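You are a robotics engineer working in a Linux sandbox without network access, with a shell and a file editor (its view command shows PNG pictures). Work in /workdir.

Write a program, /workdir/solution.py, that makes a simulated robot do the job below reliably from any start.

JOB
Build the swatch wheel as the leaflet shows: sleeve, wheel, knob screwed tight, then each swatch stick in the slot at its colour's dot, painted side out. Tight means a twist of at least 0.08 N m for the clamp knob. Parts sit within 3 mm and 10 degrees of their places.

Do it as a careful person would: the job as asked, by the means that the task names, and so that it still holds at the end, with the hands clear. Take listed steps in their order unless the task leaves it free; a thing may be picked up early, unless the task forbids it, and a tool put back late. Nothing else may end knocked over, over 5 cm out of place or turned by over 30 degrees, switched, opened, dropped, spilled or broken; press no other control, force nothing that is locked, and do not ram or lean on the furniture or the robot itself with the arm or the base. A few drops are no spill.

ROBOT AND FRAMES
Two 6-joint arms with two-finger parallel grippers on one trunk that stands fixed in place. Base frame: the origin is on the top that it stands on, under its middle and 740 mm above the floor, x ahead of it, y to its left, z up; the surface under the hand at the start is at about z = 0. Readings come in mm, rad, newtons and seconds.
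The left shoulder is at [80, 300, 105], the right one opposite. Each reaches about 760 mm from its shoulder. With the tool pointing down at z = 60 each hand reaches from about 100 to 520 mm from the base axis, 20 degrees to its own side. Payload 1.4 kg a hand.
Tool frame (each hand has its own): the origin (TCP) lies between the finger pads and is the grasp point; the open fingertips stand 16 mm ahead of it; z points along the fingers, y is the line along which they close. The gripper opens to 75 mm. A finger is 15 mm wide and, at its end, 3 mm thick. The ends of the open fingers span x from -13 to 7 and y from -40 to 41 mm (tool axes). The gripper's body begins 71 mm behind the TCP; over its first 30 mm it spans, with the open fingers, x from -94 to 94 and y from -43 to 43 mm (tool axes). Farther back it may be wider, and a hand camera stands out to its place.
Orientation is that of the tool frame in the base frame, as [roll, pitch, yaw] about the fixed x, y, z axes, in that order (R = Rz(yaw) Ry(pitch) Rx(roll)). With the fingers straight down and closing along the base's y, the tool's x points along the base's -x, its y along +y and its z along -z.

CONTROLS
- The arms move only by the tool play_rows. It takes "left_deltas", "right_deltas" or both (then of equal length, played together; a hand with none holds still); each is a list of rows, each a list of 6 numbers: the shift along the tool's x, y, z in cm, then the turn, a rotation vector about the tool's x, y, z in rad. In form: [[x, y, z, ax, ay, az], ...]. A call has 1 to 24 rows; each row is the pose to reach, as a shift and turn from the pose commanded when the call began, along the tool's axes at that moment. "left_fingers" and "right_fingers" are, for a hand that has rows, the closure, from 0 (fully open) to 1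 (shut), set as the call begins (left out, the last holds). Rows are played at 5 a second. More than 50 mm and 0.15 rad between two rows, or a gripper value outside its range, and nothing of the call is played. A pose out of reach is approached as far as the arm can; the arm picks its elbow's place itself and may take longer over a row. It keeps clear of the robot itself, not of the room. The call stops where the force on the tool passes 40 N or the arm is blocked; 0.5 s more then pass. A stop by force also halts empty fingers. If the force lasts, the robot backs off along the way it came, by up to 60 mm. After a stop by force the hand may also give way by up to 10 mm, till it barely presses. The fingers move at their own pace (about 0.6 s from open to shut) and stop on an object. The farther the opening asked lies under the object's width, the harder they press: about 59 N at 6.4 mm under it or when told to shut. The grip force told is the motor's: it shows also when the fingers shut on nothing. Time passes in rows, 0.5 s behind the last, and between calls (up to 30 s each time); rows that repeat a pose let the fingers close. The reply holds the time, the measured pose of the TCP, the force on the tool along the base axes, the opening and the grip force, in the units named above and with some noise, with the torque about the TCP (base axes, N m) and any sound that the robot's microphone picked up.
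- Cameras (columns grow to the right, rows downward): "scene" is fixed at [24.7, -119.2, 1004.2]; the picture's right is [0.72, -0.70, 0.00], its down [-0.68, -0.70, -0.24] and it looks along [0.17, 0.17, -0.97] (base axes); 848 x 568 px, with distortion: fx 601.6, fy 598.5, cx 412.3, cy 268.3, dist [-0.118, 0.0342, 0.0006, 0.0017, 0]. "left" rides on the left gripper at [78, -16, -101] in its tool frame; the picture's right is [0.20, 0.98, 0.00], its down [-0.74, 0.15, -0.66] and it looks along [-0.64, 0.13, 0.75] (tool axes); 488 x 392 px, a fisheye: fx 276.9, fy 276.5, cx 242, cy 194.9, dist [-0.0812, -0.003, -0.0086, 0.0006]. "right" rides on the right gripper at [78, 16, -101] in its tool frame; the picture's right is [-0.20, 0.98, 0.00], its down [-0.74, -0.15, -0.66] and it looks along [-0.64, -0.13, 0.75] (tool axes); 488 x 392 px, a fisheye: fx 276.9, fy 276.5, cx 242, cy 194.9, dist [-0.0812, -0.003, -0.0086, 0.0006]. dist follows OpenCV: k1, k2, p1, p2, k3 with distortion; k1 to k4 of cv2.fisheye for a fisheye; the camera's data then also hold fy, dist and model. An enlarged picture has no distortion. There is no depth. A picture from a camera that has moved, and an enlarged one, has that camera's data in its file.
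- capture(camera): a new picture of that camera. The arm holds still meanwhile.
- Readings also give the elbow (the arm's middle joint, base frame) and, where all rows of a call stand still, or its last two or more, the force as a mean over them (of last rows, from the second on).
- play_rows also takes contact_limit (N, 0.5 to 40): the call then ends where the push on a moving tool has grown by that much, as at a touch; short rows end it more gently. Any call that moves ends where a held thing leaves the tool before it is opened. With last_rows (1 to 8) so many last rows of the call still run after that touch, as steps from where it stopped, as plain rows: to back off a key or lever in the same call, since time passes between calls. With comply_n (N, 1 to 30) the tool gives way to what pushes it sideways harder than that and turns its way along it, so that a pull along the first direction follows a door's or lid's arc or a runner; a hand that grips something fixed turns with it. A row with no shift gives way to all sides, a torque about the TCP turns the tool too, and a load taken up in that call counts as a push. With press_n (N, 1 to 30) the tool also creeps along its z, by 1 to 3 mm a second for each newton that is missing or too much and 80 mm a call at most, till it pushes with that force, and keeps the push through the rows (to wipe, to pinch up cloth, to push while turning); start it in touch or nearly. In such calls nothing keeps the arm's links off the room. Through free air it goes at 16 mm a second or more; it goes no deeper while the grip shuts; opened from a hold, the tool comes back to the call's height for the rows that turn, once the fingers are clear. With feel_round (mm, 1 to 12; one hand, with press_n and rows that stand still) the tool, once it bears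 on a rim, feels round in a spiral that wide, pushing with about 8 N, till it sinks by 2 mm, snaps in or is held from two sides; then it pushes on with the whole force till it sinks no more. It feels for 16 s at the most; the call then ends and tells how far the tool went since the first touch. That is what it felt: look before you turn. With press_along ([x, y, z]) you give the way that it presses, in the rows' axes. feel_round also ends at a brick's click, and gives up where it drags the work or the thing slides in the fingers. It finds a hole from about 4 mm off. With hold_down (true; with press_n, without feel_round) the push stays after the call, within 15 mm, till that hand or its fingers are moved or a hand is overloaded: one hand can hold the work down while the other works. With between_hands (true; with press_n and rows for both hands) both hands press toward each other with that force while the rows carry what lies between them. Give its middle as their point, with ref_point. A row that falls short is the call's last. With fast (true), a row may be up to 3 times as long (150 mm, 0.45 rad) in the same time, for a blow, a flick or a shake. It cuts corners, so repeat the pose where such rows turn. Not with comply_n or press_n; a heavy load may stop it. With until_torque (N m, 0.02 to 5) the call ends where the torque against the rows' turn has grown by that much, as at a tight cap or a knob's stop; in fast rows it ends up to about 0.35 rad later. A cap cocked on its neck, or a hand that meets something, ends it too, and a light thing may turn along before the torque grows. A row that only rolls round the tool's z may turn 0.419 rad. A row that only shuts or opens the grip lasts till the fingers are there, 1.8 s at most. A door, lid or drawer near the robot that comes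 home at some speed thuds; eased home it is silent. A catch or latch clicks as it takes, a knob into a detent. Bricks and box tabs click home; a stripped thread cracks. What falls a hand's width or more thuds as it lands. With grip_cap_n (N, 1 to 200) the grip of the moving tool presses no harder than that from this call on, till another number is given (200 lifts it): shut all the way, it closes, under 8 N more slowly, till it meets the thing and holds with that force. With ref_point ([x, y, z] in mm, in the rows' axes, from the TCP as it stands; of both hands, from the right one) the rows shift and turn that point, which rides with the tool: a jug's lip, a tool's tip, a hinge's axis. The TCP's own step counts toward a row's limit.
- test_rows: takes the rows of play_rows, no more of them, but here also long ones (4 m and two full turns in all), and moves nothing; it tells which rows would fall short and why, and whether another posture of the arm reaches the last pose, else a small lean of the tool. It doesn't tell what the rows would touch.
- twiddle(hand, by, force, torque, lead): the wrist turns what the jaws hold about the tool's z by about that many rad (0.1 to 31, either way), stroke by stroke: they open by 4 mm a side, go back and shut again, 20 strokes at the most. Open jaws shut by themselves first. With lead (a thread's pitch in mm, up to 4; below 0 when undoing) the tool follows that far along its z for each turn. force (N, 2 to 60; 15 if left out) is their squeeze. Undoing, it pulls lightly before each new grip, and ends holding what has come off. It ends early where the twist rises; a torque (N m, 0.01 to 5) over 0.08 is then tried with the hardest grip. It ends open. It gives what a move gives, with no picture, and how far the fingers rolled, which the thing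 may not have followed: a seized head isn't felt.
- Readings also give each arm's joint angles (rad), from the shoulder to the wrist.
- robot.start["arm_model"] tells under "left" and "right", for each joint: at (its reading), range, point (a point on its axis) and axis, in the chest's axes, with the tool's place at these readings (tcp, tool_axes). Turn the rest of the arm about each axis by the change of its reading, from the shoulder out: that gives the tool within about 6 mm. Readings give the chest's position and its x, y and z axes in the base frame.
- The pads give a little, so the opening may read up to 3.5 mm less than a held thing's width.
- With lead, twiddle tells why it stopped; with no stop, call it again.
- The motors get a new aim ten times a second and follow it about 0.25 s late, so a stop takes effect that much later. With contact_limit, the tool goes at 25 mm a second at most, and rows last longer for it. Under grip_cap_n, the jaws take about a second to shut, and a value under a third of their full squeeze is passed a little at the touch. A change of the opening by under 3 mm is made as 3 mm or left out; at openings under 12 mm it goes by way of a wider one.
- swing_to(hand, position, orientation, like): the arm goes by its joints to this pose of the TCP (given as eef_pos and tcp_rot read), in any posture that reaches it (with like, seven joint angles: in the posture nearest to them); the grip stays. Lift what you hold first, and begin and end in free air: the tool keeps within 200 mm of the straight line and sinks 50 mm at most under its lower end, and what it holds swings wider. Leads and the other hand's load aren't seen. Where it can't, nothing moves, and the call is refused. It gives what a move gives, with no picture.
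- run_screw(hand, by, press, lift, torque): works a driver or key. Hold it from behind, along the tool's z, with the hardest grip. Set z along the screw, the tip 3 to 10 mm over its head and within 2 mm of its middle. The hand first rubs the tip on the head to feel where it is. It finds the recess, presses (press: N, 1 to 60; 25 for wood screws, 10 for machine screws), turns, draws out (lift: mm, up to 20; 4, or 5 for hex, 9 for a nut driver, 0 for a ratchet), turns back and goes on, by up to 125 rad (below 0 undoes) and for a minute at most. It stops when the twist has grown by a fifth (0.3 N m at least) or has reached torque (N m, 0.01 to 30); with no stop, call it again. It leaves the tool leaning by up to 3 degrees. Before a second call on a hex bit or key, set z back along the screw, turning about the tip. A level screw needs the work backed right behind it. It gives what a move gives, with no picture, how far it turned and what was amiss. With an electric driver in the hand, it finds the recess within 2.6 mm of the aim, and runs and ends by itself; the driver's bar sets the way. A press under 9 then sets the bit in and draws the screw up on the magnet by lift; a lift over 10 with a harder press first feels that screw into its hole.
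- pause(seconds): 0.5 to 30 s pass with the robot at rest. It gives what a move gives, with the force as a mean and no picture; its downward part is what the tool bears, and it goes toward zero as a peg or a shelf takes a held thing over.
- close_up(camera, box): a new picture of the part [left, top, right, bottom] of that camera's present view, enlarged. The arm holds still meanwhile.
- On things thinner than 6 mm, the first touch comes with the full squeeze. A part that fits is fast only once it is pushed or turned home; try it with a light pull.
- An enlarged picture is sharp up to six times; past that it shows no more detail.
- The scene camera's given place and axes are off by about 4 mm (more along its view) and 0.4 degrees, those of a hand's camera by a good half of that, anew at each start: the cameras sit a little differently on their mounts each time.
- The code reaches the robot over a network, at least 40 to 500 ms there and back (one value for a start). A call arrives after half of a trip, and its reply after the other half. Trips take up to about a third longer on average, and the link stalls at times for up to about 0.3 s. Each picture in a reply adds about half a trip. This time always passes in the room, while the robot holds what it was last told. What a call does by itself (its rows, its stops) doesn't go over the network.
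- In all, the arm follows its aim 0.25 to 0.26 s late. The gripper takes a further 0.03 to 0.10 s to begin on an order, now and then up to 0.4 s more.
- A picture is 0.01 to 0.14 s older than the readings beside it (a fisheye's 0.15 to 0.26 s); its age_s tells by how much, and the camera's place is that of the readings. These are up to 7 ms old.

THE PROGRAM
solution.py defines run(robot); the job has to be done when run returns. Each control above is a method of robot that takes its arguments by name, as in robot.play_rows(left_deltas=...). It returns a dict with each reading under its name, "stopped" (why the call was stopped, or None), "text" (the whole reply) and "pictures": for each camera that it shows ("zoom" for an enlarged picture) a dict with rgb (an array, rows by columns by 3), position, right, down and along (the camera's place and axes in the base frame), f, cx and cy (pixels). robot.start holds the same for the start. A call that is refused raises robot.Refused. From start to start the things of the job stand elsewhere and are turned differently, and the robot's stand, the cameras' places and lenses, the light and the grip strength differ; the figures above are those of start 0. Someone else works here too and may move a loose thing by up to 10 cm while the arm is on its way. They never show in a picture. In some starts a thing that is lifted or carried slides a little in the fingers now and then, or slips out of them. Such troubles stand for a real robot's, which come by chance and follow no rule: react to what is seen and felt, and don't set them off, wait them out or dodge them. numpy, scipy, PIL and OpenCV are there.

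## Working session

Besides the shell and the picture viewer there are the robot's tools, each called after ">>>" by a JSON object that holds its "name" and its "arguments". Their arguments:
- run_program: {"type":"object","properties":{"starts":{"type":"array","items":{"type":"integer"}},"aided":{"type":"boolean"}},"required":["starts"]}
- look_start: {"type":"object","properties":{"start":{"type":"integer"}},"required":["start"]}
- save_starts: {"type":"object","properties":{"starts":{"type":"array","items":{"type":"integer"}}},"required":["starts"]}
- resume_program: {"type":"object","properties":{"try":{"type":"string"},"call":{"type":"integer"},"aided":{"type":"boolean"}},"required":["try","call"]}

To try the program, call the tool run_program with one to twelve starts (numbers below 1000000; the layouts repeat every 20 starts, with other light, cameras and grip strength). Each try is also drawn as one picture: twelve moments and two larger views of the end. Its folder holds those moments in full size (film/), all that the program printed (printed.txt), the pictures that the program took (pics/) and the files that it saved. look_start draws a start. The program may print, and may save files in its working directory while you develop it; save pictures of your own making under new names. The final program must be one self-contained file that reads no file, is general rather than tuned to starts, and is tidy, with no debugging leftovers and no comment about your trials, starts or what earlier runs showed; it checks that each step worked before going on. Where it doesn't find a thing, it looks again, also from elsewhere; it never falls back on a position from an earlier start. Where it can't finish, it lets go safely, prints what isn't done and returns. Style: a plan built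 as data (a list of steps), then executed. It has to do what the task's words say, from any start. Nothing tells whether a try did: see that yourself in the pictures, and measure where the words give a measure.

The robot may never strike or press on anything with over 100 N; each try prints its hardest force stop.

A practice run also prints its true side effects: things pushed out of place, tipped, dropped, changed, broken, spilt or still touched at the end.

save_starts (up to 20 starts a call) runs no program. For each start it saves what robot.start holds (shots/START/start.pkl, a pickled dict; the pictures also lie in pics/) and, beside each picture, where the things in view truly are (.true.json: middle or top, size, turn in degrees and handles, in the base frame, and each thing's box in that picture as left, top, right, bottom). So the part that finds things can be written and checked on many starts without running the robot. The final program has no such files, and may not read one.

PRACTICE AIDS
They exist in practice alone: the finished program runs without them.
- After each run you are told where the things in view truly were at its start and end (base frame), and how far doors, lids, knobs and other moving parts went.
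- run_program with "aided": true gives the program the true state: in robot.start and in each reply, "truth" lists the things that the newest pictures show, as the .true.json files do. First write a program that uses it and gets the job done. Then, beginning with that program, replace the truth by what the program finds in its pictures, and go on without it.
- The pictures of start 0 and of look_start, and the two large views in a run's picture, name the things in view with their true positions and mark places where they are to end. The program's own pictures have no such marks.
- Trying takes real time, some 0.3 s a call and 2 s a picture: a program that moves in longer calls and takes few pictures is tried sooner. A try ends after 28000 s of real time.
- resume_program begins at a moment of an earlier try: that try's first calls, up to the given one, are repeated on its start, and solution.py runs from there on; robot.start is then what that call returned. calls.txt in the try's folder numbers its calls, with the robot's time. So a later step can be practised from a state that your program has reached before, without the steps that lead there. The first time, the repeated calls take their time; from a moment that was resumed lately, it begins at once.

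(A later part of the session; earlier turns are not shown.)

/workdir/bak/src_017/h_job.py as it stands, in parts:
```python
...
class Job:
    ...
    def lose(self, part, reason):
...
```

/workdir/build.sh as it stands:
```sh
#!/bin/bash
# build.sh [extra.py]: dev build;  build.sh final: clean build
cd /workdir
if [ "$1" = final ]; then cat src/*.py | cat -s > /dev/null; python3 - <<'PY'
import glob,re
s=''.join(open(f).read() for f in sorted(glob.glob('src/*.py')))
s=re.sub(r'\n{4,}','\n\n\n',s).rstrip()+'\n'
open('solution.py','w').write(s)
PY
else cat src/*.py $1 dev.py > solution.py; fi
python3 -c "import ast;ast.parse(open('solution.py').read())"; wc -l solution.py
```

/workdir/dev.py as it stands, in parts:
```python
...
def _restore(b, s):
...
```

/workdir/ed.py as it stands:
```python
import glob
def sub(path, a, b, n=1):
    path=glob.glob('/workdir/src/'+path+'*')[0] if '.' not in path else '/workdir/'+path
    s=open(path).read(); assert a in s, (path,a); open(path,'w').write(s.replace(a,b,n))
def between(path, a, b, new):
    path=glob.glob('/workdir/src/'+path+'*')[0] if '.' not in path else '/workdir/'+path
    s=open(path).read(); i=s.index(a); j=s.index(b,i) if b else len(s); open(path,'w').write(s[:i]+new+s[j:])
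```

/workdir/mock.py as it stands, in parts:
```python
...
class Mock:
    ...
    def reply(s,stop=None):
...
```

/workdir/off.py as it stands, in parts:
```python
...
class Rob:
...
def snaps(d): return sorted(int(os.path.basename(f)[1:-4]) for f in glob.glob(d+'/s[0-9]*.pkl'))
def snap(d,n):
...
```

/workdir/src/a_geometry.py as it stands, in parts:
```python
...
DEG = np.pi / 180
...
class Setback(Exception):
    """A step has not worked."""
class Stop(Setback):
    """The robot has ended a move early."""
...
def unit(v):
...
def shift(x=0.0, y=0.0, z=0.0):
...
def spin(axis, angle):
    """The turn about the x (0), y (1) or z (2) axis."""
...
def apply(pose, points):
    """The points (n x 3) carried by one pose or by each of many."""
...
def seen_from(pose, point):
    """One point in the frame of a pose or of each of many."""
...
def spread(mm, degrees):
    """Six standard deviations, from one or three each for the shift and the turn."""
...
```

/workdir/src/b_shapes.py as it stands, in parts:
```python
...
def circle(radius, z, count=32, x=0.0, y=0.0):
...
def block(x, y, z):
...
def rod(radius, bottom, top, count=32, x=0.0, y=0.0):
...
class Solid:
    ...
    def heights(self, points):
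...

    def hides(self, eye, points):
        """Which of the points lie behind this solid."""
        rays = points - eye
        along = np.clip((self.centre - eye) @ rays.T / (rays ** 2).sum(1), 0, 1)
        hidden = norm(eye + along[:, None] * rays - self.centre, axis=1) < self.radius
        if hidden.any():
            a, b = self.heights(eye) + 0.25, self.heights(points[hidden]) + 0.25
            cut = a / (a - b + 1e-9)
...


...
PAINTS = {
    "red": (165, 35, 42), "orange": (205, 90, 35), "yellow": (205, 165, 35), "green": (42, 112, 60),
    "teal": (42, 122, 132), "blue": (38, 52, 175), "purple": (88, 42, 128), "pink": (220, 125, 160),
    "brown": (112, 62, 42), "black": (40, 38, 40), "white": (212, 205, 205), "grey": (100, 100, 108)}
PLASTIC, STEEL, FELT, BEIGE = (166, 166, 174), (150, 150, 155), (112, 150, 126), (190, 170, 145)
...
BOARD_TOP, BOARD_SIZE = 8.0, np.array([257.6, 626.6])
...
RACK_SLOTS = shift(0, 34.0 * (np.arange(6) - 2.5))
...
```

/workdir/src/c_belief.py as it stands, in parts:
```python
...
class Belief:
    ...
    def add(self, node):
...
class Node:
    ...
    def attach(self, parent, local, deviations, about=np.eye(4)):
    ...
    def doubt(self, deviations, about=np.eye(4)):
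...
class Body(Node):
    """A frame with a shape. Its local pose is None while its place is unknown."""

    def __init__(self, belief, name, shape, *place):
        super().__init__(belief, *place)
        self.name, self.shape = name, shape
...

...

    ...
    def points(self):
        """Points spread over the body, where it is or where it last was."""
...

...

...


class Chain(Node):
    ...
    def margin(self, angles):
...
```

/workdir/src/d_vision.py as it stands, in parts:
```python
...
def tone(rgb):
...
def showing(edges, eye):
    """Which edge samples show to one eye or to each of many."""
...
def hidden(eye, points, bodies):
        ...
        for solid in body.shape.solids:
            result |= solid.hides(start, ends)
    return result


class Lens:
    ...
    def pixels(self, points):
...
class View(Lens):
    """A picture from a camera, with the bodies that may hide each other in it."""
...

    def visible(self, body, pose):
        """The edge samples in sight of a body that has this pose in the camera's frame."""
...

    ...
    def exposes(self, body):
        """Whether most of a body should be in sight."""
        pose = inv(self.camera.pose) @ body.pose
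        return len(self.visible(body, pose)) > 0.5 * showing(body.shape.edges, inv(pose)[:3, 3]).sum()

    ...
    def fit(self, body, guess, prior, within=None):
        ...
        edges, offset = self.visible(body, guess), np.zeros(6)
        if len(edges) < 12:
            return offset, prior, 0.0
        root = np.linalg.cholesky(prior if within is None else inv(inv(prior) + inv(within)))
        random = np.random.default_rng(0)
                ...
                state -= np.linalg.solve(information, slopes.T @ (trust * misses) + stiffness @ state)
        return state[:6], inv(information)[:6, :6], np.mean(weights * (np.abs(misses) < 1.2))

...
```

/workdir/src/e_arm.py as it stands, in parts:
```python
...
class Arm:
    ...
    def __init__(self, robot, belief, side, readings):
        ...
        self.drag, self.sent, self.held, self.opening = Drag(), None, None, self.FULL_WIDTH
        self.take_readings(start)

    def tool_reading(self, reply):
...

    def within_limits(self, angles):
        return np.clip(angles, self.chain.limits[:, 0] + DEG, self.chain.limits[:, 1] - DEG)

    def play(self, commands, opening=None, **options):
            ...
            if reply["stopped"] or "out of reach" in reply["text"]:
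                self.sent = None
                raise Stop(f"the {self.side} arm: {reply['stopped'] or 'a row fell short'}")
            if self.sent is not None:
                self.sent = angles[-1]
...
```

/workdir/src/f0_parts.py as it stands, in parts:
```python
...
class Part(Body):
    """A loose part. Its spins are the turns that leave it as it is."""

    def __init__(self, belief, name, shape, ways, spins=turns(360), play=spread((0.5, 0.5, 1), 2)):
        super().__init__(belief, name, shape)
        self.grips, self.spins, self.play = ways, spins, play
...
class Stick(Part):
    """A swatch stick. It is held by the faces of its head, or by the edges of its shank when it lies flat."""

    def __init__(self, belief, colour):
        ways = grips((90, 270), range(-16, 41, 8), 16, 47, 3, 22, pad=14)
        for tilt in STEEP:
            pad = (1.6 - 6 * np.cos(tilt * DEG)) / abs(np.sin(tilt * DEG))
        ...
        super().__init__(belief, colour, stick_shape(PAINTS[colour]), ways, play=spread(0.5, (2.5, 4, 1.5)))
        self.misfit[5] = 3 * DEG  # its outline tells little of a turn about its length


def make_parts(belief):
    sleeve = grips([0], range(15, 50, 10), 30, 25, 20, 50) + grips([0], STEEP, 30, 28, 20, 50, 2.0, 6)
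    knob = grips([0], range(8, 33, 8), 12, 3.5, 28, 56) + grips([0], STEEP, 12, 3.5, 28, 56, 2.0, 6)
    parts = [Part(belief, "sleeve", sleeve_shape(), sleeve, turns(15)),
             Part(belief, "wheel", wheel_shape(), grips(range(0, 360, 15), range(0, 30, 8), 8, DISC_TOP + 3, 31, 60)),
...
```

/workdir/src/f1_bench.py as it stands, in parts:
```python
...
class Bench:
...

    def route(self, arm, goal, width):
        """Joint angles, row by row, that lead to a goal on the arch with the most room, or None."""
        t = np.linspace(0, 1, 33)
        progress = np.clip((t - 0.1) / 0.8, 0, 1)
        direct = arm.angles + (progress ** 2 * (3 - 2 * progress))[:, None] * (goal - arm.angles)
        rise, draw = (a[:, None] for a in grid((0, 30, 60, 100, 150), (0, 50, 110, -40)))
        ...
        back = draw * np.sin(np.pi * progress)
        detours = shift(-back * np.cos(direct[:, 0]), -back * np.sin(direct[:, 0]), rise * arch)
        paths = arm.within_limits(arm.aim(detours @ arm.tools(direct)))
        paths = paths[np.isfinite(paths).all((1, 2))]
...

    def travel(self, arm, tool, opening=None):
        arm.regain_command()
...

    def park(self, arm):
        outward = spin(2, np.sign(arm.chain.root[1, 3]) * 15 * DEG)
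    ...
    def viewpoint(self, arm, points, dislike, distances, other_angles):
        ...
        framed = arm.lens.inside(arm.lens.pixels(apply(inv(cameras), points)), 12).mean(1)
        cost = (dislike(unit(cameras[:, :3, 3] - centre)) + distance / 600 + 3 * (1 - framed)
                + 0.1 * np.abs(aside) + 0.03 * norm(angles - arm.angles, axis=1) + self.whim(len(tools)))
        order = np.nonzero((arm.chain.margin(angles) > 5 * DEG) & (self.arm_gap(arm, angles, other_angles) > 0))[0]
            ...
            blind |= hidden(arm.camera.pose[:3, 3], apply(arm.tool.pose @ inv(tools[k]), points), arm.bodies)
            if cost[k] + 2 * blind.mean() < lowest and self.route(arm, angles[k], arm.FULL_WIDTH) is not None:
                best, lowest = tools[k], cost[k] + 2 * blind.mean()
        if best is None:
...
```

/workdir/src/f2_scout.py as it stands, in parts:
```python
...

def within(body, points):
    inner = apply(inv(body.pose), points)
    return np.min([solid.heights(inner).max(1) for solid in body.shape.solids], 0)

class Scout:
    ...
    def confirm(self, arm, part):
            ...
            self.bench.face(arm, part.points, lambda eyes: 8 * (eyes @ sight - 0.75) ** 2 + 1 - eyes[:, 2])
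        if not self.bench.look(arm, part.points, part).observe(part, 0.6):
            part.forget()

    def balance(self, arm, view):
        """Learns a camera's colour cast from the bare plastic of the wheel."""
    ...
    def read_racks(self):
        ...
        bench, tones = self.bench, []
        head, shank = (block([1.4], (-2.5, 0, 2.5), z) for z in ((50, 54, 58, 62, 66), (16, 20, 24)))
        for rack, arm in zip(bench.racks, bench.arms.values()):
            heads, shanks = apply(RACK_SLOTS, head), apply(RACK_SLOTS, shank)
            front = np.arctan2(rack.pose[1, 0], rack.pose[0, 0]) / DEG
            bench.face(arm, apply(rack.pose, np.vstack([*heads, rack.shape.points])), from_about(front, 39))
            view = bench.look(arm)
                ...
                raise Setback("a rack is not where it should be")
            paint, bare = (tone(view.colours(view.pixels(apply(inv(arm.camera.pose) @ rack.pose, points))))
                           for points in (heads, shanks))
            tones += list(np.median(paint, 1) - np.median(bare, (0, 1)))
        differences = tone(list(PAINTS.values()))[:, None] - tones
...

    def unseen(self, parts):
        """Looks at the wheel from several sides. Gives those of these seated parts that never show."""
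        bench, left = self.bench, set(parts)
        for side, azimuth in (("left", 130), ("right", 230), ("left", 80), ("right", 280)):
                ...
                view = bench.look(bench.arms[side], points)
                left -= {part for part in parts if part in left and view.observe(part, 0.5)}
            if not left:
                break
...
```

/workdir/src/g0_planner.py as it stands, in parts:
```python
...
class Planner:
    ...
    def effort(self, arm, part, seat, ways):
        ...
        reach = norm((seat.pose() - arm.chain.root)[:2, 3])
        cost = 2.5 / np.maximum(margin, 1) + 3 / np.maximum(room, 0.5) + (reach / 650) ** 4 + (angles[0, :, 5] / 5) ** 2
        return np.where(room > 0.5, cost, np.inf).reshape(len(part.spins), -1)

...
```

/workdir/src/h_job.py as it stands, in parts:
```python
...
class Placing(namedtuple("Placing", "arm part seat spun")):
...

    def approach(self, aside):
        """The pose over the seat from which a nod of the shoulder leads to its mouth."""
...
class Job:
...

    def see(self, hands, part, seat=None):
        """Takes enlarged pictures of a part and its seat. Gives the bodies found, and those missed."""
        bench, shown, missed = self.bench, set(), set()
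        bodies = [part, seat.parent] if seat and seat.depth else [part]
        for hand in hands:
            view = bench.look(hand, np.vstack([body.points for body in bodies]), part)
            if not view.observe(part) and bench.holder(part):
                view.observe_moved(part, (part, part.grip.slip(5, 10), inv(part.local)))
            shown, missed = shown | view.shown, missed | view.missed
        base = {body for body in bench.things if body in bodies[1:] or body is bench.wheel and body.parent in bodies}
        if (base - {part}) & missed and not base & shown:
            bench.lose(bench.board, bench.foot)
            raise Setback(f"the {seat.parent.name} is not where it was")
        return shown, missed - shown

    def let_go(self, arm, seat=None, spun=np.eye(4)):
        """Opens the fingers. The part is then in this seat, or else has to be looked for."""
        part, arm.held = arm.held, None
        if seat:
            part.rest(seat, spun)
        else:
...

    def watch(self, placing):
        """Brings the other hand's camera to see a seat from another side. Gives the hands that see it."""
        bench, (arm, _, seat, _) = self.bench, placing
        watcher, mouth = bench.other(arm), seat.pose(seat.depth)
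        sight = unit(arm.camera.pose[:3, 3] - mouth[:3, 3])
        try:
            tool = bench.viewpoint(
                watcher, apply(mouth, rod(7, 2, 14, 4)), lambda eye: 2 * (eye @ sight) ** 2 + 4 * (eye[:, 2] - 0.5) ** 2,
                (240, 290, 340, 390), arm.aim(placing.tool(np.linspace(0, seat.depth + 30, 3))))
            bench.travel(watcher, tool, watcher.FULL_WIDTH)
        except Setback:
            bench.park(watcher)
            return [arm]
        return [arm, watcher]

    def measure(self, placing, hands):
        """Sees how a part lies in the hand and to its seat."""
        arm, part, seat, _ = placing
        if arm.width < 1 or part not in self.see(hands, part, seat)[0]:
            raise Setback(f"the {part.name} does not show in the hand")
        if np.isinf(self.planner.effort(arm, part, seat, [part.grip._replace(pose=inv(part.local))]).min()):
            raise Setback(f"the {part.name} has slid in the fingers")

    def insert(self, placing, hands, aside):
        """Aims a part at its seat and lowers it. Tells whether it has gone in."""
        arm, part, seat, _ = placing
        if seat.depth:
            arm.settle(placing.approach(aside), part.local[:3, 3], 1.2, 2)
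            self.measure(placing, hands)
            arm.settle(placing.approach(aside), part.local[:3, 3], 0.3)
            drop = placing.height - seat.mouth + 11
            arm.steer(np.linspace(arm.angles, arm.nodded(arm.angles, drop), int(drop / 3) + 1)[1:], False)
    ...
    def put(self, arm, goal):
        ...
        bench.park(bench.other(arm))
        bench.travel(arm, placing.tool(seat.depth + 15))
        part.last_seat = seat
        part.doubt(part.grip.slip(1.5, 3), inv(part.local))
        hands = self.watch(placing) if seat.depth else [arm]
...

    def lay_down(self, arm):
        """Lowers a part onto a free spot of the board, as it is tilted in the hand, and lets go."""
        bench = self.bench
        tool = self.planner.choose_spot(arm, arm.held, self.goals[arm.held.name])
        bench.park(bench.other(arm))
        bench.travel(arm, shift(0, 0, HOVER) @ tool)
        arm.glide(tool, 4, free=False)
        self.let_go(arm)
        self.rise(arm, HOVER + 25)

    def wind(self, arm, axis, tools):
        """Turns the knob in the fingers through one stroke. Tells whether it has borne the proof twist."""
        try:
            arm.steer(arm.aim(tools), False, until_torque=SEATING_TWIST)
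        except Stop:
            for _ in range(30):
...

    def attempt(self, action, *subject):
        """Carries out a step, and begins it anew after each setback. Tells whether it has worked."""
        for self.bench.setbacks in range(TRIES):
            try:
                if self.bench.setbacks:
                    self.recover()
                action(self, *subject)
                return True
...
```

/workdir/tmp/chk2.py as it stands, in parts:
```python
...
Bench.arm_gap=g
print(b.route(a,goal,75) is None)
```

```bash
cd /workdir && cp -r src bak/src_021 && cat > tmp/e1.py <<'E'
import sys; sys.path.insert(0,'/workdir')
from ed import *
# occlusion with a halo
sub('b_', '''    def hides(self, eye, points):
        """Which of the points lie behind this solid."""''', '''    def hides(self, eye, points, halo=0.0):
        """Which of the points lie behind this solid, or within halo of its outline."""''')
sub('b_', "axis=1) < self.radius\n        if hidden.any():\n            a, b = self.heights(eye) + 0.25, self.heights(points[hidden]) + 0.25",
    "axis=1) < self.radius + halo\n        if hidden.any():\n            a, b = self.heights(eye) + 0.25 - halo, self.heights(points[hidden]) + 0.25 - halo")
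sub('d_', "solid.hides(start, ends)", "solid.hides(start, ends, body.halo)")
sub('c_', '''    """A frame with a shape. Its local pose is None while its place is unknown."""
''', '''    """A frame with a shape. Its local pose is None while its place is unknown."""

    halo = 0.0  # how far round its outline it may hide other things
''')
sub('f0', '''    """A loose part. Its spins are the turns that leave it as it is."""
''', '''    """A loose part. Its spins are the turns that leave it as it is."""

    loft = 15.0  # how high over the mouth of a seat it is held to be measured
''')
sub('f0', '''when it lies flat."""

''', '''when it lies flat."""

    loft = 50.0  # in sight over its neighbours

''')
sub('f0', '''a turn about its length
''', '''a turn about its length

    @property
    def halo(self):
        """In a slot it may lean any way at any time."""
        return 3.5 if self.seat else 0.0
''')
# a fit gains nothing by slipping out of sight
sub('d_', '''        if len(edges) < 12:
            return offset, prior, 0.0
        root =''', '''        expected = len(edges)
        if expected < 12:
            return offset, prior, 0.0
        root =''')
sub('d_', "np.mean(weights * (np.abs(misses) < 1.2))", "weights @ (np.abs(misses) < 1.2) / max(len(edges), 0.8 * expected)")
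sub('d_', "> 0.5 * showing(", "> 0.45 * showing(")
sub('d_', '"""Whether most of a body should be in sight."""', '"""Whether a good part of a body should be in sight."""')

between('h_', "    def see(self", "    def let_go(", '''    def see(self, hands, part, seat=None):
        """Takes enlarged pictures of a part and its seat. Gives the bodies found, and those missed."""
        bench, shown, missed = self.bench, set(), set()
        bodies = [part, seat.parent] if seat and seat.depth else [part]
        for hand in hands:
            view = bench.look(hand, np.vstack([body.points for body in bodies]), part)
            if not bench.holder(part):
                view.observe(part)
            elif view.exposes(part) and not view.observe(part) and part not in shown:
                view.observe_moved(part, (part, part.grip.slip(5, 10), inv(part.local)))
            shown, missed = shown | view.shown, missed | view.missed
        for outcome in (shown, missed - {part}):
            if bench.wheel in outcome and bench.wheel.parent is bench.foot:
                outcome.add(bench.foot)
        if bodies[-1] is not part and bodies[-1] in missed - shown:
            bench.lose(bench.board, bench.foot)
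            raise Setback(f"the {seat.parent.name} is not where it was")
        return shown, missed - shown

''')
E
python3 tmp/e1.py && grep -n "outcome" -B3 -A6 src/h_job.py | head -30
```

```text
53-            elif view.exposes(part) and not view.observe(part) and part not in shown:
54-                view.observe_moved(part, (part, part.grip.slip(5, 10), inv(part.local)))
55-            shown, missed = shown | view.shown, missed | view.missed
56:        for outcome in (shown, missed - {part}):
57:            if bench.wheel in outcome and bench.wheel.parent is bench.foot:
58:                outcome.add(bench.foot)
59-        if bodies[-1] is not part and bodies[-1] in missed - shown:
60-            bench.lose(bench.board, bench.foot)
61-            raise Setback(f"the {seat.parent.name} is not where it was")
62-        return shown, missed - shown
63-
64-    def let_go(self, arm, seat=None, spun=np.eye(4)):
```

```bash
cd /workdir && cat > tmp/e2.py <<'E'
import sys; sys.path.insert(0,'/workdir')
from ed import *
between('h_', "        for outcome in (shown", "            bench.lose(bench.board, bench.foot)", '''        supports = {body for body in (bench.wheel, *bodies) if body in bodies[1:] or body.parent in bodies[1:]}
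''')
between('h_', "        bodies = [part, seat.parent] if", "        for hand in hands:", '''        supports = {seat.parent} if seat and seat.depth else set()
        points = np.vstack([body.points for body in (part, *supports)])
''')
sub('h_', "bench.look(hand, np.vstack([body.points for body in bodies]), part)", "bench.look(hand, points, part)")
between('h_', "        supports = {body for body in (bench.wheel", "            bench.lose(bench.board, bench.foot)", '''        if bench.wheel.parent in supports:
            supports.add(bench.wheel)
        if supports & missed - {part} and not supports & shown:
''')
E
python3 tmp/e2.py; cat > tmp/expo.py <<'E'
exec(open('/workdir/off.py').read())
import collections
R=collections.defaultdict(list)
for d in sorted(glob.glob(W+'runs/018_start3[0-2]'))+sorted(glob.glob(W+'runs/021_start4[2]')):
    b=Bench(Rob(d))
    for n in snaps(d):
        side,s,p=snap(d,n)
        if all(x['held'] is None for x in s['arms'].values()): continue
        _restore(b,s); a=b.arms[side]; a.follow(a.camera_reading(p)@inv(a.mount))
        v=View(p,a.camera,b.bodies,a.cast)
        for h in b.arms.values():
            if h.held:
                pose=inv(a.camera.pose)@h.held.pose
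                R[(h.held.name if h.held not in b.sticks else 'stick', h is a)].append(len(v.visible(h.held,pose))/showing(h.held.shape.edges,inv(pose)[:3,3]).sum())
for k,v in R.items(): print(k,len(v),np.percentile(v,[0,10,50,90]).round(2))
E
python3 tmp/expo.py
```

```text
('sleeve', True) 6 [0.71 0.72 0.79 0.85]
('sleeve', False) 6 [0.66 0.68 0.7  0.88]
('wheel', True) 6 [0.82 0.82 0.82 0.83]
('wheel', False) 6 [0.9 0.9 0.9 0.9]
('knob', True) 6 [0.73 0.73 0.77 0.86]
('knob', False) 6 [0.62 0.62 0.66 0.68]
('stick', True) 113 [0.12 0.41 0.73 0.83]
('stick', False) 113 [0.13 0.52 0.68 0.75]
```

```bash
cd /workdir && cat > tmp/e3.py <<'E'
import sys; sys.path.insert(0,'/workdir')
from ed import *
sub('h_', '''    def approach(self, aside):''', '''    def aloft(self):
        """The pose over the seat in which the part is measured: as high as it likes, or as the arm gets."""
        tools = self.tool(self.seat.depth + np.linspace(Part.loft, self.part.loft, 5))
        return tools[max(np.nonzero(self.arm.chain.margin(self.arm.aim(tools)) > 0)[0], default=0)]

    def approach(self, aside):''')
between('h_', "    def watch(self", "    def insert(self", '''    def watch(self, placing):
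        """Brings the other hand's camera to see part and seat from another side. Gives the hands that see them."""
        bench, (arm, part, seat, _) = self.bench, placing
        watcher, tip = bench.other(arm), part.pose[:3, 3]
        sight = unit(arm.camera.pose[:3, 3] - tip)

        def dislike(eyes):
            """Best is a view square to that of the part's own camera, with the board behind the part."""
            backdrop = apply(inv(bench.board.pose), tip - eyes * (tip[2] + 15 - BOARD_TOP) / eyes[:, 2:].clip(0.1))
            astray = (np.abs(backdrop[:, :2]) > BOARD_SIZE / 2).any(1)
            return 2 * (eyes @ sight) ** 2 + 4 * (eyes[:, 2] - 0.5) ** 2 + 0.7 * astray

        points = np.vstack([apply(seat.pose(seat.depth), circle(7, 6, 4)), apply(part.pose, rod(7, -9, -2, 4))])
        busy = np.vstack([arm.angles, arm.aim(placing.tool(np.linspace(0, seat.depth + 30, 3)))])
        try:
            bench.travel(watcher, bench.viewpoint(watcher, points, dislike, (240, 290, 340, 390), busy), Arm.FULL_WIDTH)
        except Setback:
            bench.park(watcher)
            return [arm]
        return [arm, watcher]

    def measure(self, placing, hands, may_hide=False):
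        """Sees how a part lies in the hand and to its seat."""
        arm, part, seat, _ = placing
        shown, missed = self.see(hands, part, seat)
        if arm.width < 1 or part in missed or not (part in shown or may_hide):
            raise Setback(f"the {part.name} does not show in the hand")
        if np.isinf(self.planner.effort(arm, part, seat, [part.grip._replace(pose=inv(part.local))]).min()):
            raise Setback(f"the {part.name} has slid in the fingers")

''')
sub('h_', '''            self.measure(placing, hands)
            arm.settle(placing.approach(aside), part.local[:3, 3], 0.3)''', '''            self.measure(placing, hands, may_hide=True)
            arm.settle(placing.approach(aside), part.local[:3, 3], 0.3)''')
sub('h_', "bench.travel(arm, placing.tool(seat.depth + 15))", "bench.travel(arm, placing.aloft())")
sub('h_', "part.doubt(part.grip.slip(1.5, 3), inv(part.local))", "part.doubt(part.grip.slip(1.5, 3) * min(1 + bench.setbacks, 3), inv(part.local))")
between('h_', "    def lay_down(self", "    def wind(self", '''    def lay_down(self, arm):
        """Lowers a part onto a free spot of the board, or at the last try right where it is, and lets go."""
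        bench = self.bench
        if bench.setbacks < TRIES - 1:
            tool = self.planner.choose_spot(arm, arm.held, self.goals[arm.held.name])
            bench.park(bench.other(arm))
            bench.travel(arm, shift(0, 0, HOVER) @ tool)
        else:
            tools = shift(0, 0, -np.arange(0, 600, 2)) @ arm.tool.pose
            tool = tools[np.argmax(bench.clearance(arm, tools, bench.obstacles(arm)) < 4)]
        arm.glide(tool, 4, free=False)
        self.let_go(arm)
        self.rise(arm, HOVER + 25)

''')
between('h_', "    def attempt(self", "            try:", '''    def attempt(self, action, *subject):
        """Carries out a step, and begins it anew after each setback. Tells whether it has worked."""
        for arm in self.bench.arms.values():
            arm.barred.clear()
        for setbacks in range(TRIES):
            self.bench.setbacks = setbacks
''')
sub('h_', "if self.bench.setbacks:\n                    self.recover()", "if setbacks:\n                    self.recover()")

# poses that an arm has failed to reach
sub('e_', '''        self.take_readings(start)
''', '''        self.barred = []  # joint angles that it has lately failed to reach
        self.take_readings(start)
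''')
sub('e_', '''                self.sent = None
                raise Stop(''', '''                self.sent = None
                self.barred += [] if reply["stopped"] else [commands[-1]]
                raise Stop(''')
sub('e_', '''    def within_limits(self''', '''    def reluctance(self, angles):
        """A cost for joint angles near those that are barred."""
        return sum(8 * np.exp(-(norm(np.nan_to_num(angles) - bar, axis=-1) / 0.5) ** 2) for bar in self.barred)

    def within_limits(self''')
sub('g0', '''        cost = 2.5 / np.maximum(margin, 1) + 3 / np.maximum(room, 0.5) + (reach / 650) ** 4 + (angles[0, :, 5] / 5) ** 2
''', '''        cost = (2.5 / np.maximum(margin, 1) + 3 / np.maximum(room, 0.5) + (reach / 650) ** 4
                + (angles[0, :, 5] / 5) ** 2 + arm.reluctance(angles[1]))
''')
sub('f1', "+ 0.1 * np.abs(aside) + 0.03 * norm(angles - arm.angles, axis=1) + self.whim(len(tools)))",
          "+ 0.03 * norm(angles - arm.angles, axis=1) + arm.reluctance(angles) + self.whim(len(tools)))")
sub('f1', "+ distance / 600 + 3 * (1 - framed)\n", "+ distance / 600 + 3 * (1 - framed) + 0.1 * np.abs(aside)\n")
sub('f1', '''    def route(self, arm, goal, width):
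        """Joint angles, row by row, that lead to a goal on the arch with the most room, or None."""''',
'''    def route(self, arm, start, goal, width):
        """Joint angles, row by row, that lead to a goal on the arch with the most room, or None."""''')
sub('f1', "direct = arm.angles + (progress ** 2 * (3 - 2 * progress))[:, None] * (goal - arm.angles)", "direct = start + (progress ** 2 * (3 - 2 * progress))[:, None] * (goal - start)")
sub('f1', "detours = shift(", "bows = shift(")
sub('f1', "arm.aim(detours @", "arm.aim(bows @")
between('f1', "    def travel(self", "    def park(self", '''    def detour(self, arm, goal, width):
        """A route in two legs, by way of a pose in free air that is drawn by lot, or None."""
        middles = arm.angles + self.random.random((200, 1)) * (goal - arm.angles)
        middles = arm.within_limits(middles + self.random.normal(0, 20 * DEG, middles.shape))
        free = self.clearance(arm, arm.tools(middles), self.obstacles(arm), width) > 30
        for middle in middles[free & (self.arm_gap(arm, middles, self.other(arm).angles[None]) > 0)][:50]:
            legs = [self.route(arm, a, b, width) for a, b in ((arm.angles, middle), (middle, goal))]
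            if all(leg is not None for leg in legs):
                return np.vstack(legs)
        return None

    def travel(self, arm, tool, opening=None):
        arm.regain_command()
        goal, width = arm.aim(tool), max(arm.width, opening or 0)
        if arm.chain.margin(goal) < -6 * DEG:
            raise Setback(f"a pose is out of the {arm.side} arm's reach")
        path = self.route(arm, arm.angles, arm.within_limits(goal), width)
        if path is None:
            path = self.detour(arm, arm.within_limits(goal), width)
        if path is None:
            arm.barred.append(goal)
            raise Setback(f"there is no free way for the {arm.side} arm")
        arm.play(path + arm.drag.bias, opening)

''')
sub('f1', '''            if cost[k] + 2 * blind.mean() < lowest and self.route(arm, angles[k], arm.FULL_WIDTH) is not None:
                best, lowest = tools[k], cost[k] + 2 * blind.mean()''', '''            total = cost[k] + 2 * blind.mean()
            if total < lowest and self.route(arm, arm.angles, angles[k], arm.FULL_WIDTH) is not None:
                best, lowest = tools[k], total''')

# the painted side of a stick that lies about
between('f2', '''        if not self.bench.look(arm, part.points, part).observe(part, 0.6):''', "    def balance(", '''        view = self.bench.look(arm, part.points, part)
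        if not view.observe(part, 0.6):
            part.forget()
        elif part in self.bench.sticks:
            head, shank = (np.median(tone(view.colours_at(apply(part.pose, face))), 0) for face in (HEAD, SHANK))
            painted = norm(head - shank - tone(PAINTS[part.name]) + tone(BEIGE)) < norm(head - shank)
            if painted != (seen_from(part.pose, arm.camera.pose[:3, 3])[0] > 0):
                part.attach(None, part.pose @ spin(2, np.pi), spread(3, 3))

''')
sub('f2', '''

def within(body''', '''HEAD, SHANK = (block([1.4], (-2.5, 0, 2.5), z) for z in ((50, 54, 58, 62, 66), (16, 20, 24)))  # points on a stick


def within(body''')
between('f2', "        head, shank = (block([1.4]", "            front = ", '''        for rack, arm in zip(bench.racks, bench.arms.values()):
''')
sub('f2', '''            bench.face(arm, apply(rack.pose, np.vstack([*heads, rack.shape.points])), from_about(front, 39))''',
 '''            bench.face(arm, np.vstack([*apply(rack.pose @ RACK_SLOTS, HEAD), rack.points]), from_about(front, 39))''')
between('f2', "            paint, bare = (", "            tones += ", '''            paint, bare = (tone(view.colours_at(apply(rack.pose @ RACK_SLOTS, face))) for face in (HEAD, SHANK))
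''')
sub('d_', '''    def visible(self, body, pose):''', '''    def colours_at(self, points):
        return self.colours(self.pixels(apply(inv(self.camera.pose), points)))

    def visible(self, body, pose):''')
between('f2', "                left -= {part for part", "            if not left:", '''                for stick in [stick for stick in sticks if stick in left and view.exposes(stick)]:
                    broadside = abs(unit(seen_from(stick.pose, view.camera.pose[:3, 3]))[0]) > 0.2
                    if broadside and view.observe(stick, 0.55):
                        left.remove(stick)
''')
sub('f2', '''    def unseen(self, parts):
        """Looks at the wheel from several sides. Gives those of these seated parts that never show."""
        bench, left = self.bench, set(parts)''', '''    def unseen(self, sticks):
        """Looks at the wheel from several sides. Gives those of these seated sticks that never show."""
        bench, left = self.bench, set(sticks)''')
E
python3 tmp/e3.py && sed -i 's/b.route(a,goal,75) is None/b.route(a,a.angles,goal,75) is None/; $a Bench.clearance=oc; Bench.arm_gap=og; t=time.time(); print(b.detour(a,goal,75).shape,time.time()-t)' tmp/chk2.py && python3 tmp/chk2.py | tail -2 && ./build.sh && time python3 mock.py 0 && grep -c . tmp/m/log.txt && grep "VIEW" tmp/m/log.txt | cut -c1-80 | head -40
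```

```text
True
(31, 6) 0.2881484031677246
2064 solution.py
The swatch wheel is built.
695
  2 VIEW left dist 320 elev 52 angle 63 0.1s
  5 VIEW left dist 260 elev 60 angle 87 0.5s
  8 VIEW right dist 260 elev 52 angle 70 0.3s
 10 VIEW right dist 260 elev 60 angle 58 0.1s
 23 VIEW left dist 290 elev 29 angle 86 0.3s
 53 VIEW right dist 290 elev -1 angle 88 0.4s
 81 VIEW left dist 290 elev 29 angle 84 0.3s
175 VIEW right dist 340 elev 29 angle 86 0.1s
202 VIEW left dist 340 elev 28 angle 86 0.2s
229 VIEW right dist 290 elev 22 angle 74 0.1s
256 VIEW left dist 290 elev 29 angle 88 0.1s
282 VIEW right dist 290 elev 22 angle 75 0.1s
311 VIEW left dist 340 elev 29 angle 80 0.2s
338 VIEW right dist 340 elev 29 angle 95 0.1s
366 VIEW left dist 290 elev 22 angle 90 0.1s
390 VIEW right dist 390 elev 28 angle 51 0.2s
415 VIEW left dist 340 elev 29 angle 50 0.2s
437 VIEW right dist 340 elev 29 angle 80 0.3s
460 VIEW right dist 290 elev 22 angle 74 0.2s
486 VIEW right dist 290 elev 22 angle 90 0.1s
514 VIEW left dist 340 elev 28 angle 97 0.2s
540 VIEW right dist 290 elev 29 angle 88 0.1s
558 VIEW left dist 300 elev 44 angle 92 0.4s
561 VIEW right dist 300 elev 44 angle 87 0.3s
real	0m34.406s
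user	0m42.143s
sys	0m0.682s
```

>>> {"name": "run_program", "arguments": {"starts": [46,49,58,59,50,51]}}

```text
start 46: the program ran to its end; ended at 1018 s after 578 calls; force stops 0; side effects: none; picture: runs/022_start46/film.png
truly, at the start (base frame, mm): spacer sleeve middle [385.0, -152.0, 33.0], turned 178.0 degrees; slotted wheel middle [375.0, 255.0, 25.0], turned 7.0 degrees; orange swatch stick middle [227.0, -160.0, 45.0], turned -90.0 degrees; yellow swatch stick middle [227.0, 288.0, 45.0], turned -90.0 degrees; green swatch stick middle [227.0, -228.0, 45.0], turned -90.0 degrees; teal swatch stick middle [227.0, 220.0, 45.0], turned -90.0 degrees; blue swatch stick middle [227.0, -92.0, 45.0], turned -90.0 degrees; purple swatch stick middle [227.0, -262.0, 45.0], turned -90.0 degrees; pink swatch stick middle [227.0, 322.0, 45.0], turned -90.0 degrees; brown swatch stick middle [227.0, -194.0, 45.0], turned -90.0 degrees; black swatch stick middle [227.0, 254.0, 45.0], turned -90.0 degrees; white swatch stick middle [227.0, -126.0, 45.0], turned -90.0 degrees; grey swatch stick middle [227.0, 186.0, 45.0], turned -90.0 degrees; clamp knob middle [360.0, -205.0, 17.0], turned -90.0 degrees; green parts board middle [330.0, 30.0, 10.0], turned -90.0 degrees; swatch wheel foot middle [295.0, 30.0, 63.0], turned -90.0 degrees
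truly, at the end (base frame, mm): spacer sleeve middle [295.0, 30.0, 47.0], turned 163.0 degrees; slotted wheel middle [295.0, 30.0, 89.0], turned -89.0 degrees; red swatch stick middle [231.0, 29.0, 112.0], turned -91.0 degrees; orange swatch stick middle [241.0, -2.0, 112.0], turned -59.0 degrees; yellow swatch stick middle [266.0, -22.0, 112.0], turned -29.0 degrees; green swatch stick middle [296.0, -30.0, 112.0], turned 1.0 degrees; teal swatch stick middle [325.0, -21.0, 112.0], turned 31.0 degrees; blue swatch stick middle [347.0, 1.0, 112.0], turned 61.0 degrees; purple swatch stick middle [354.0, 31.0, 112.0], turned 91.0 degrees; pink swatch stick middle [350.0, 63.0, 112.0], turned 121.0 degrees; brown swatch stick middle [324.0, 83.0, 112.0], turned 153.0 degrees; black swatch stick middle [294.0, 95.0, 112.0], turned -179.0 degrees; white swatch stick middle [261.0, 86.0, 112.0], turned -149.0 degrees; grey swatch stick middle [238.0, 62.0, 112.0], turned -119.0 degrees; clamp knob middle [295.0, 30.0, 114.0], turned -90.0 degrees; swatch wheel foot middle [295.0, 30.0, 63.0], turned -90.0 degrees
The swatch wheel is built.

start 49: the program ran to its end; ended at 1089 s after 590 calls; force stops 0; side effects: none; picture: runs/022_start49/film.png
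truly, at the start (base frame, mm): spacer sleeve middle [367.0, -176.0, 33.0], turned 177.0 degrees; slotted wheel middle [365.0, 235.0, 25.0], turned -70.0 degrees; orange swatch stick middle [227.0, -160.0, 45.0], turned -90.0 degrees; yellow swatch stick middle [227.0, 288.0, 45.0], turned -90.0 degrees; green swatch stick middle [227.0, -228.0, 45.0], turned -90.0 degrees; teal swatch stick middle [227.0, 220.0, 45.0], turned -90.0 degrees; blue swatch stick middle [227.0, -92.0, 45.0], turned -90.0 degrees; purple swatch stick middle [227.0, -262.0, 45.0], turned -90.0 degrees; pink swatch stick middle [227.0, 322.0, 45.0], turned -90.0 degrees; brown swatch stick middle [227.0, -194.0, 45.0], turned -90.0 degrees; black swatch stick middle [227.0, 254.0, 45.0], turned -90.0 degrees; white swatch stick middle [227.0, -126.0, 45.0], turned -90.0 degrees; clamp knob middle [321.0, -226.0, 17.0], turned 82.0 degrees; green parts board middle [330.0, 30.0, 10.0], turned -90.0 degrees; swatch wheel foot middle [295.0, 30.0, 63.0], turned -90.0 degrees; swatch wheel leaflet middle [591.0, -30.0, 133.0], turned -93.0 degrees
truly, at the end (base frame, mm): spacer sleeve middle [295.0, 31.0, 47.0], turned 161.0 degrees; slotted wheel middle [295.0, 30.0, 89.0], turned -90.0 degrees; red swatch stick middle [232.0, 30.0, 112.0], turned -93.0 degrees; orange swatch stick middle [242.0, 0.0, 112.0], turned -59.0 degrees; yellow swatch stick middle [266.0, -22.0, 112.0], turned -30.0 degrees; green swatch stick middle [295.0, -30.0, 112.0], turned 0.0 degrees; teal swatch stick middle [327.0, -26.0, 112.0], turned 30.0 degrees; blue swatch stick middle [346.0, 1.0, 112.0], turned 60.0 degrees; purple swatch stick middle [360.0, 30.0, 112.0], turned 90.0 degrees; pink swatch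 stick middle [346.0, 60.0, 112.0], turned 120.0 degrees; brown swatch stick middle [324.0, 81.0, 112.0], turned 150.0 degrees; black swatch stick middle [295.0, 95.0, 112.0], turned -180.0 degrees; white swatch stick middle [262.0, 86.0, 112.0], turned -150.0 degrees; grey swatch stick middle [238.0, 62.0, 112.0], turned -120.0 degrees; clamp knob middle [295.0, 30.0, 114.0], turned 113.0 degrees; swatch wheel foot middle [295.0, 30.0, 63.0], turned -90.0 degrees
survey: a rack is not where it should be
The swatch wheel is built.

start 58: the program ran to its end; ended at 1115 s after 583 calls; force stops 0; side effects: none; picture: runs/022_start58/film.png
truly, at the start (base frame, mm): spacer sleeve middle [392.0, -96.0, 33.0], turned -155.0 degrees; slotted wheel middle [365.0, 235.0, 25.0], turned -70.0 degrees; orange swatch stick middle [227.0, -160.0, 45.0], turned -90.0 degrees; yellow swatch stick middle [227.0, 288.0, 45.0], turned -90.0 degrees; green swatch stick middle [227.0, -228.0, 45.0], turned -90.0 degrees; blue swatch stick middle [227.0, -92.0, 45.0], turned -90.0 degrees; purple swatch stick middle [227.0, -262.0, 45.0], turned -90.0 degrees; pink swatch stick middle [227.0, 322.0, 45.0], turned -90.0 degrees; brown swatch stick middle [227.0, -194.0, 45.0], turned -90.0 degrees; black swatch stick middle [227.0, 254.0, 45.0], turned -90.0 degrees; white swatch stick middle [227.0, -126.0, 45.0], turned -90.0 degrees; clamp knob middle [334.0, -218.0, 17.0], turned -174.0 degrees; swatch wheel leaflet middle [585.0, 67.0, 133.0], turned -89.0 degrees; green parts board middle [330.0, 30.0, 10.0], turned -90.0 degrees; swatch wheel foot middle [295.0, 30.0, 63.0], turned -90.0 degrees
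truly, at the end (base frame, mm): spacer sleeve middle [295.0, 30.0, 47.0], turned -171.0 degrees; slotted wheel middle [295.0, 30.0, 89.0], turned -89.0 degrees; red swatch stick middle [233.0, 29.0, 112.0], turned -93.0 degrees; orange swatch stick middle [242.0, -1.0, 112.0], turned -58.0 degrees; yellow swatch stick middle [266.0, -23.0, 112.0], turned -31.0 degrees; green swatch stick middle [296.0, -35.0, 112.0], turned 1.0 degrees; teal swatch stick middle [326.0, -21.0, 112.0], turned 31.0 degrees; blue swatch stick middle [347.0, 1.0, 112.0], turned 61.0 degrees; purple swatch stick middle [360.0, 31.0, 112.0], turned 91.0 degrees; pink swatch stick middle [351.0, 63.0, 112.0], turned 121.0 degrees; brown swatch stick middle [324.0, 82.0, 112.0], turned 151.0 degrees; black swatch stick middle [294.0, 89.0, 112.0], turned -179.0 degrees; white swatch stick middle [265.0, 81.0, 112.0], turned -149.0 degrees; grey swatch stick middle [238.0, 62.0, 112.0], turned -119.0 degrees; clamp knob middle [295.0, 30.0, 114.0], turned -128.0 degrees; swatch wheel foot middle [295.0, 30.0, 63.0], turned -90.0 degrees
The swatch wheel is built.

start 59: the program ran to its end; ended at 806 s after 286 calls; force stops 0; side effects: none; picture: runs/022_start59/film.png
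truly, at the start (base frame, mm): spacer sleeve middle [416.0, -112.0, 33.0], turned 24.0 degrees; slotted wheel middle [344.0, 213.0, 25.0], turned 179.0 degrees; red swatch stick middle [227.0, 152.0, 45.0], turned -90.0 degrees; orange swatch stick middle [227.0, -160.0, 45.0], turned -90.0 degrees; yellow swatch stick middle [227.0, 288.0, 45.0], turned -90.0 degrees; green swatch stick middle [227.0, -228.0, 45.0], turned -90.0 degrees; teal swatch stick middle [227.0, 220.0, 45.0], turned -90.0 degrees; blue swatch stick middle [227.0, -92.0, 45.0], turned -90.0 degrees; purple swatch stick middle [227.0, -262.0, 45.0], turned -90.0 degrees; pink swatch stick middle [227.0, 322.0, 45.0], turned -90.0 degrees; brown swatch stick middle [227.0, -194.0, 45.0], turned -90.0 degrees; black swatch stick middle [227.0, 254.0, 45.0], turned -90.0 degrees; white swatch stick middle [227.0, -126.0, 45.0], turned -90.0 degrees; grey swatch stick middle [227.0, 186.0, 45.0], turned -90.0 degrees; clamp knob middle [360.0, -205.0, 17.0], turned -90.0 degrees; green parts board middle [330.0, 30.0, 10.0], turned -90.0 degrees
truly, at the end (base frame, mm): spacer sleeve middle [295.0, 30.0, 47.0], turned 38.0 degrees; slotted wheel middle [331.0, 144.0, 31.0], turned -134.0 degrees; red swatch stick middle [227.0, 152.0, 45.0], turned -90.0 degrees; orange swatch stick middle [227.0, -160.0, 45.0], turned -90.0 degrees; yellow swatch stick middle [227.0, 288.0, 45.0], turned -90.0 degrees; green swatch stick middle [227.0, -228.0, 45.0], turned -90.0 degrees; teal swatch stick middle [227.0, 220.0, 45.0], turned -90.0 degrees; blue swatch stick middle [227.0, -92.0, 45.0], turned -90.0 degrees; purple swatch stick middle [227.0, -262.0, 45.0], turned -90.0 degrees; pink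 swatch stick middle [227.0, 322.0, 45.0], turned -90.0 degrees; brown swatch stick middle [227.0, -194.0, 45.0], turned -90.0 degrees; black swatch stick middle [227.0, 254.0, 45.0], turned -90.0 degrees; white swatch stick middle [227.0, -126.0, 45.0], turned -90.0 degrees; grey swatch stick middle [227.0, 186.0, 45.0], turned -90.0 degrees; clamp knob middle [360.0, -205.0, 17.0], turned -90.0 degrees; swatch wheel foot middle [295.0, 30.0, 63.0], turned -90.0 degrees
fit wheel: the left arm: stopped in row 9 (left hand): the held thing left the tool; the commanded pose is now the measured one
fit wheel: the wheel is not to be seen
fit wheel: the wheel is not to be seen
fit wheel: the wheel is not to be seen
fit wheel: the wheel is not to be seen
fit wheel: the wheel is not to be seen
fit wheel: the wheel is not to be seen
fit wheel: the wheel is not to be seen
Not done: wheel not fitted, knob not fitted, red not fitted, orange not fitted, yellow not fitted, green not fitted, teal not fitted, blue not fitted, purple not fitted, pink not fitted, brown not fitted, black not fitted, white not fitted, grey not fitted, knob not tight.

start 50: the program ran to its end; ended at 971 s after 575 calls; force stops 0; side effects: none; picture: runs/022_start50/film.png
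truly, at the start (base frame, mm): spacer sleeve middle [342.0, -96.0, 33.0], turned 0.0 degrees; slotted wheel middle [365.0, 235.0, 25.0], turned -70.0 degrees; red swatch stick middle [227.0, 152.0, 45.0], turned -90.0 degrees; orange swatch stick middle [227.0, -160.0, 45.0], turned -90.0 degrees; yellow swatch stick middle [227.0, 288.0, 45.0], turned -90.0 degrees; green swatch stick middle [227.0, -228.0, 45.0], turned -90.0 degrees; blue swatch stick middle [227.0, -92.0, 45.0], turned -90.0 degrees; purple swatch stick middle [227.0, -262.0, 45.0], turned -90.0 degrees; pink swatch stick middle [227.0, 322.0, 45.0], turned -90.0 degrees; brown swatch stick middle [227.0, -194.0, 45.0], turned -90.0 degrees; white swatch stick middle [227.0, -126.0, 45.0], turned -90.0 degrees; clamp knob middle [360.0, -205.0, 17.0], turned -90.0 degrees; green parts board middle [330.0, 30.0, 10.0], turned -90.0 degrees; swatch wheel foot middle [295.0, 30.0, 63.0], turned -90.0 degrees; swatch wheel leaflet middle [605.0, 71.0, 133.0], turned -87.0 degrees
truly, at the end (base frame, mm): spacer sleeve middle [294.0, 30.0, 47.0], turned -30.0 degrees; slotted wheel middle [295.0, 30.0, 89.0], turned -90.0 degrees; red swatch stick middle [233.0, 30.0, 112.0], turned -94.0 degrees; orange swatch stick middle [242.0, -1.0, 112.0], turned -58.0 degrees; yellow swatch stick middle [264.0, -24.0, 112.0], turned -31.0 degrees; green swatch stick middle [295.0, -30.0, 112.0], turned 0.0 degrees; teal swatch stick middle [327.0, -27.0, 112.0], turned 30.0 degrees; blue swatch stick middle [347.0, 0.0, 112.0], turned 60.0 degrees; purple swatch stick middle [355.0, 30.0, 112.0], turned 90.0 degrees; pink swatch stick middle [352.0, 62.0, 112.0], turned 120.0 degrees; brown swatch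 stick middle [325.0, 81.0, 112.0], turned 150.0 degrees; black swatch stick middle [295.0, 95.0, 112.0], turned 180.0 degrees; white swatch stick middle [265.0, 81.0, 112.0], turned -150.0 degrees; grey swatch stick middle [239.0, 62.0, 112.0], turned -120.0 degrees; clamp knob middle [295.0, 30.0, 114.0], turned -90.0 degrees; swatch wheel foot middle [295.0, 30.0, 63.0], turned -90.0 degrees
The swatch wheel is built.

start 51: the program ran to its end; ended at 920 s after 550 calls; force stops 0; side effects: none; picture: runs/022_start51/film.png
truly, at the start (base frame, mm): spacer sleeve middle [391.0, -134.0, 33.0], turned -12.0 degrees; slotted wheel middle [365.0, 235.0, 25.0], turned -70.0 degrees; orange swatch stick middle [227.0, -160.0, 45.0], turned -90.0 degrees; yellow swatch stick middle [227.0, 288.0, 45.0], turned -90.0 degrees; green swatch stick middle [227.0, -228.0, 45.0], turned -90.0 degrees; teal swatch stick middle [227.0, 220.0, 45.0], turned -90.0 degrees; blue swatch stick middle [227.0, -92.0, 45.0], turned -90.0 degrees; purple swatch stick middle [227.0, -262.0, 45.0], turned -90.0 degrees; pink swatch stick middle [227.0, 322.0, 45.0], turned -90.0 degrees; brown swatch stick middle [227.0, -194.0, 45.0], turned -90.0 degrees; black swatch stick middle [227.0, 254.0, 45.0], turned -90.0 degrees; white swatch stick middle [227.0, -126.0, 45.0], turned -90.0 degrees; grey swatch stick middle [227.0, 186.0, 45.0], turned -90.0 degrees; clamp knob middle [389.0, -245.0, 17.0], turned 39.0 degrees; green parts board middle [330.0, 30.0, 10.0], turned -90.0 degrees; swatch wheel foot middle [295.0, 30.0, 63.0], turned -90.0 degrees
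truly, at the end (base frame, mm): spacer sleeve middle [295.0, 30.0, 47.0], turned -26.0 degrees; slotted wheel middle [295.0, 30.0, 89.0], turned -91.0 degrees; red swatch stick middle [231.0, 31.0, 112.0], turned -92.0 degrees; orange swatch stick middle [240.0, 0.0, 112.0], turned -59.0 degrees; yellow swatch stick middle [263.0, -24.0, 112.0], turned -33.0 degrees; green swatch stick middle [294.0, -35.0, 112.0], turned -1.0 degrees; teal swatch stick middle [324.0, -22.0, 112.0], turned 29.0 degrees; blue swatch stick middle [351.0, -3.0, 112.0], turned 59.0 degrees; purple swatch stick middle [354.0, 29.0, 112.0], turned 89.0 degrees; pink swatch stick middle [347.0, 59.0, 112.0], turned 119.0 degrees; brown swatch stick middle [325.0, 81.0, 112.0], turned 149.0 degrees; black swatch stick middle [295.0, 95.0, 112.0], turned 179.0 degrees; white swatch stick middle [266.0, 82.0, 112.0], turned -151.0 degrees; grey swatch stick middle [244.0, 61.0, 112.0], turned -121.0 degrees; clamp knob middle [295.0, 30.0, 114.0], turned 71.0 degrees; swatch wheel foot middle [295.0, 30.0, 63.0], turned -90.0 degrees
The swatch wheel is built.
```

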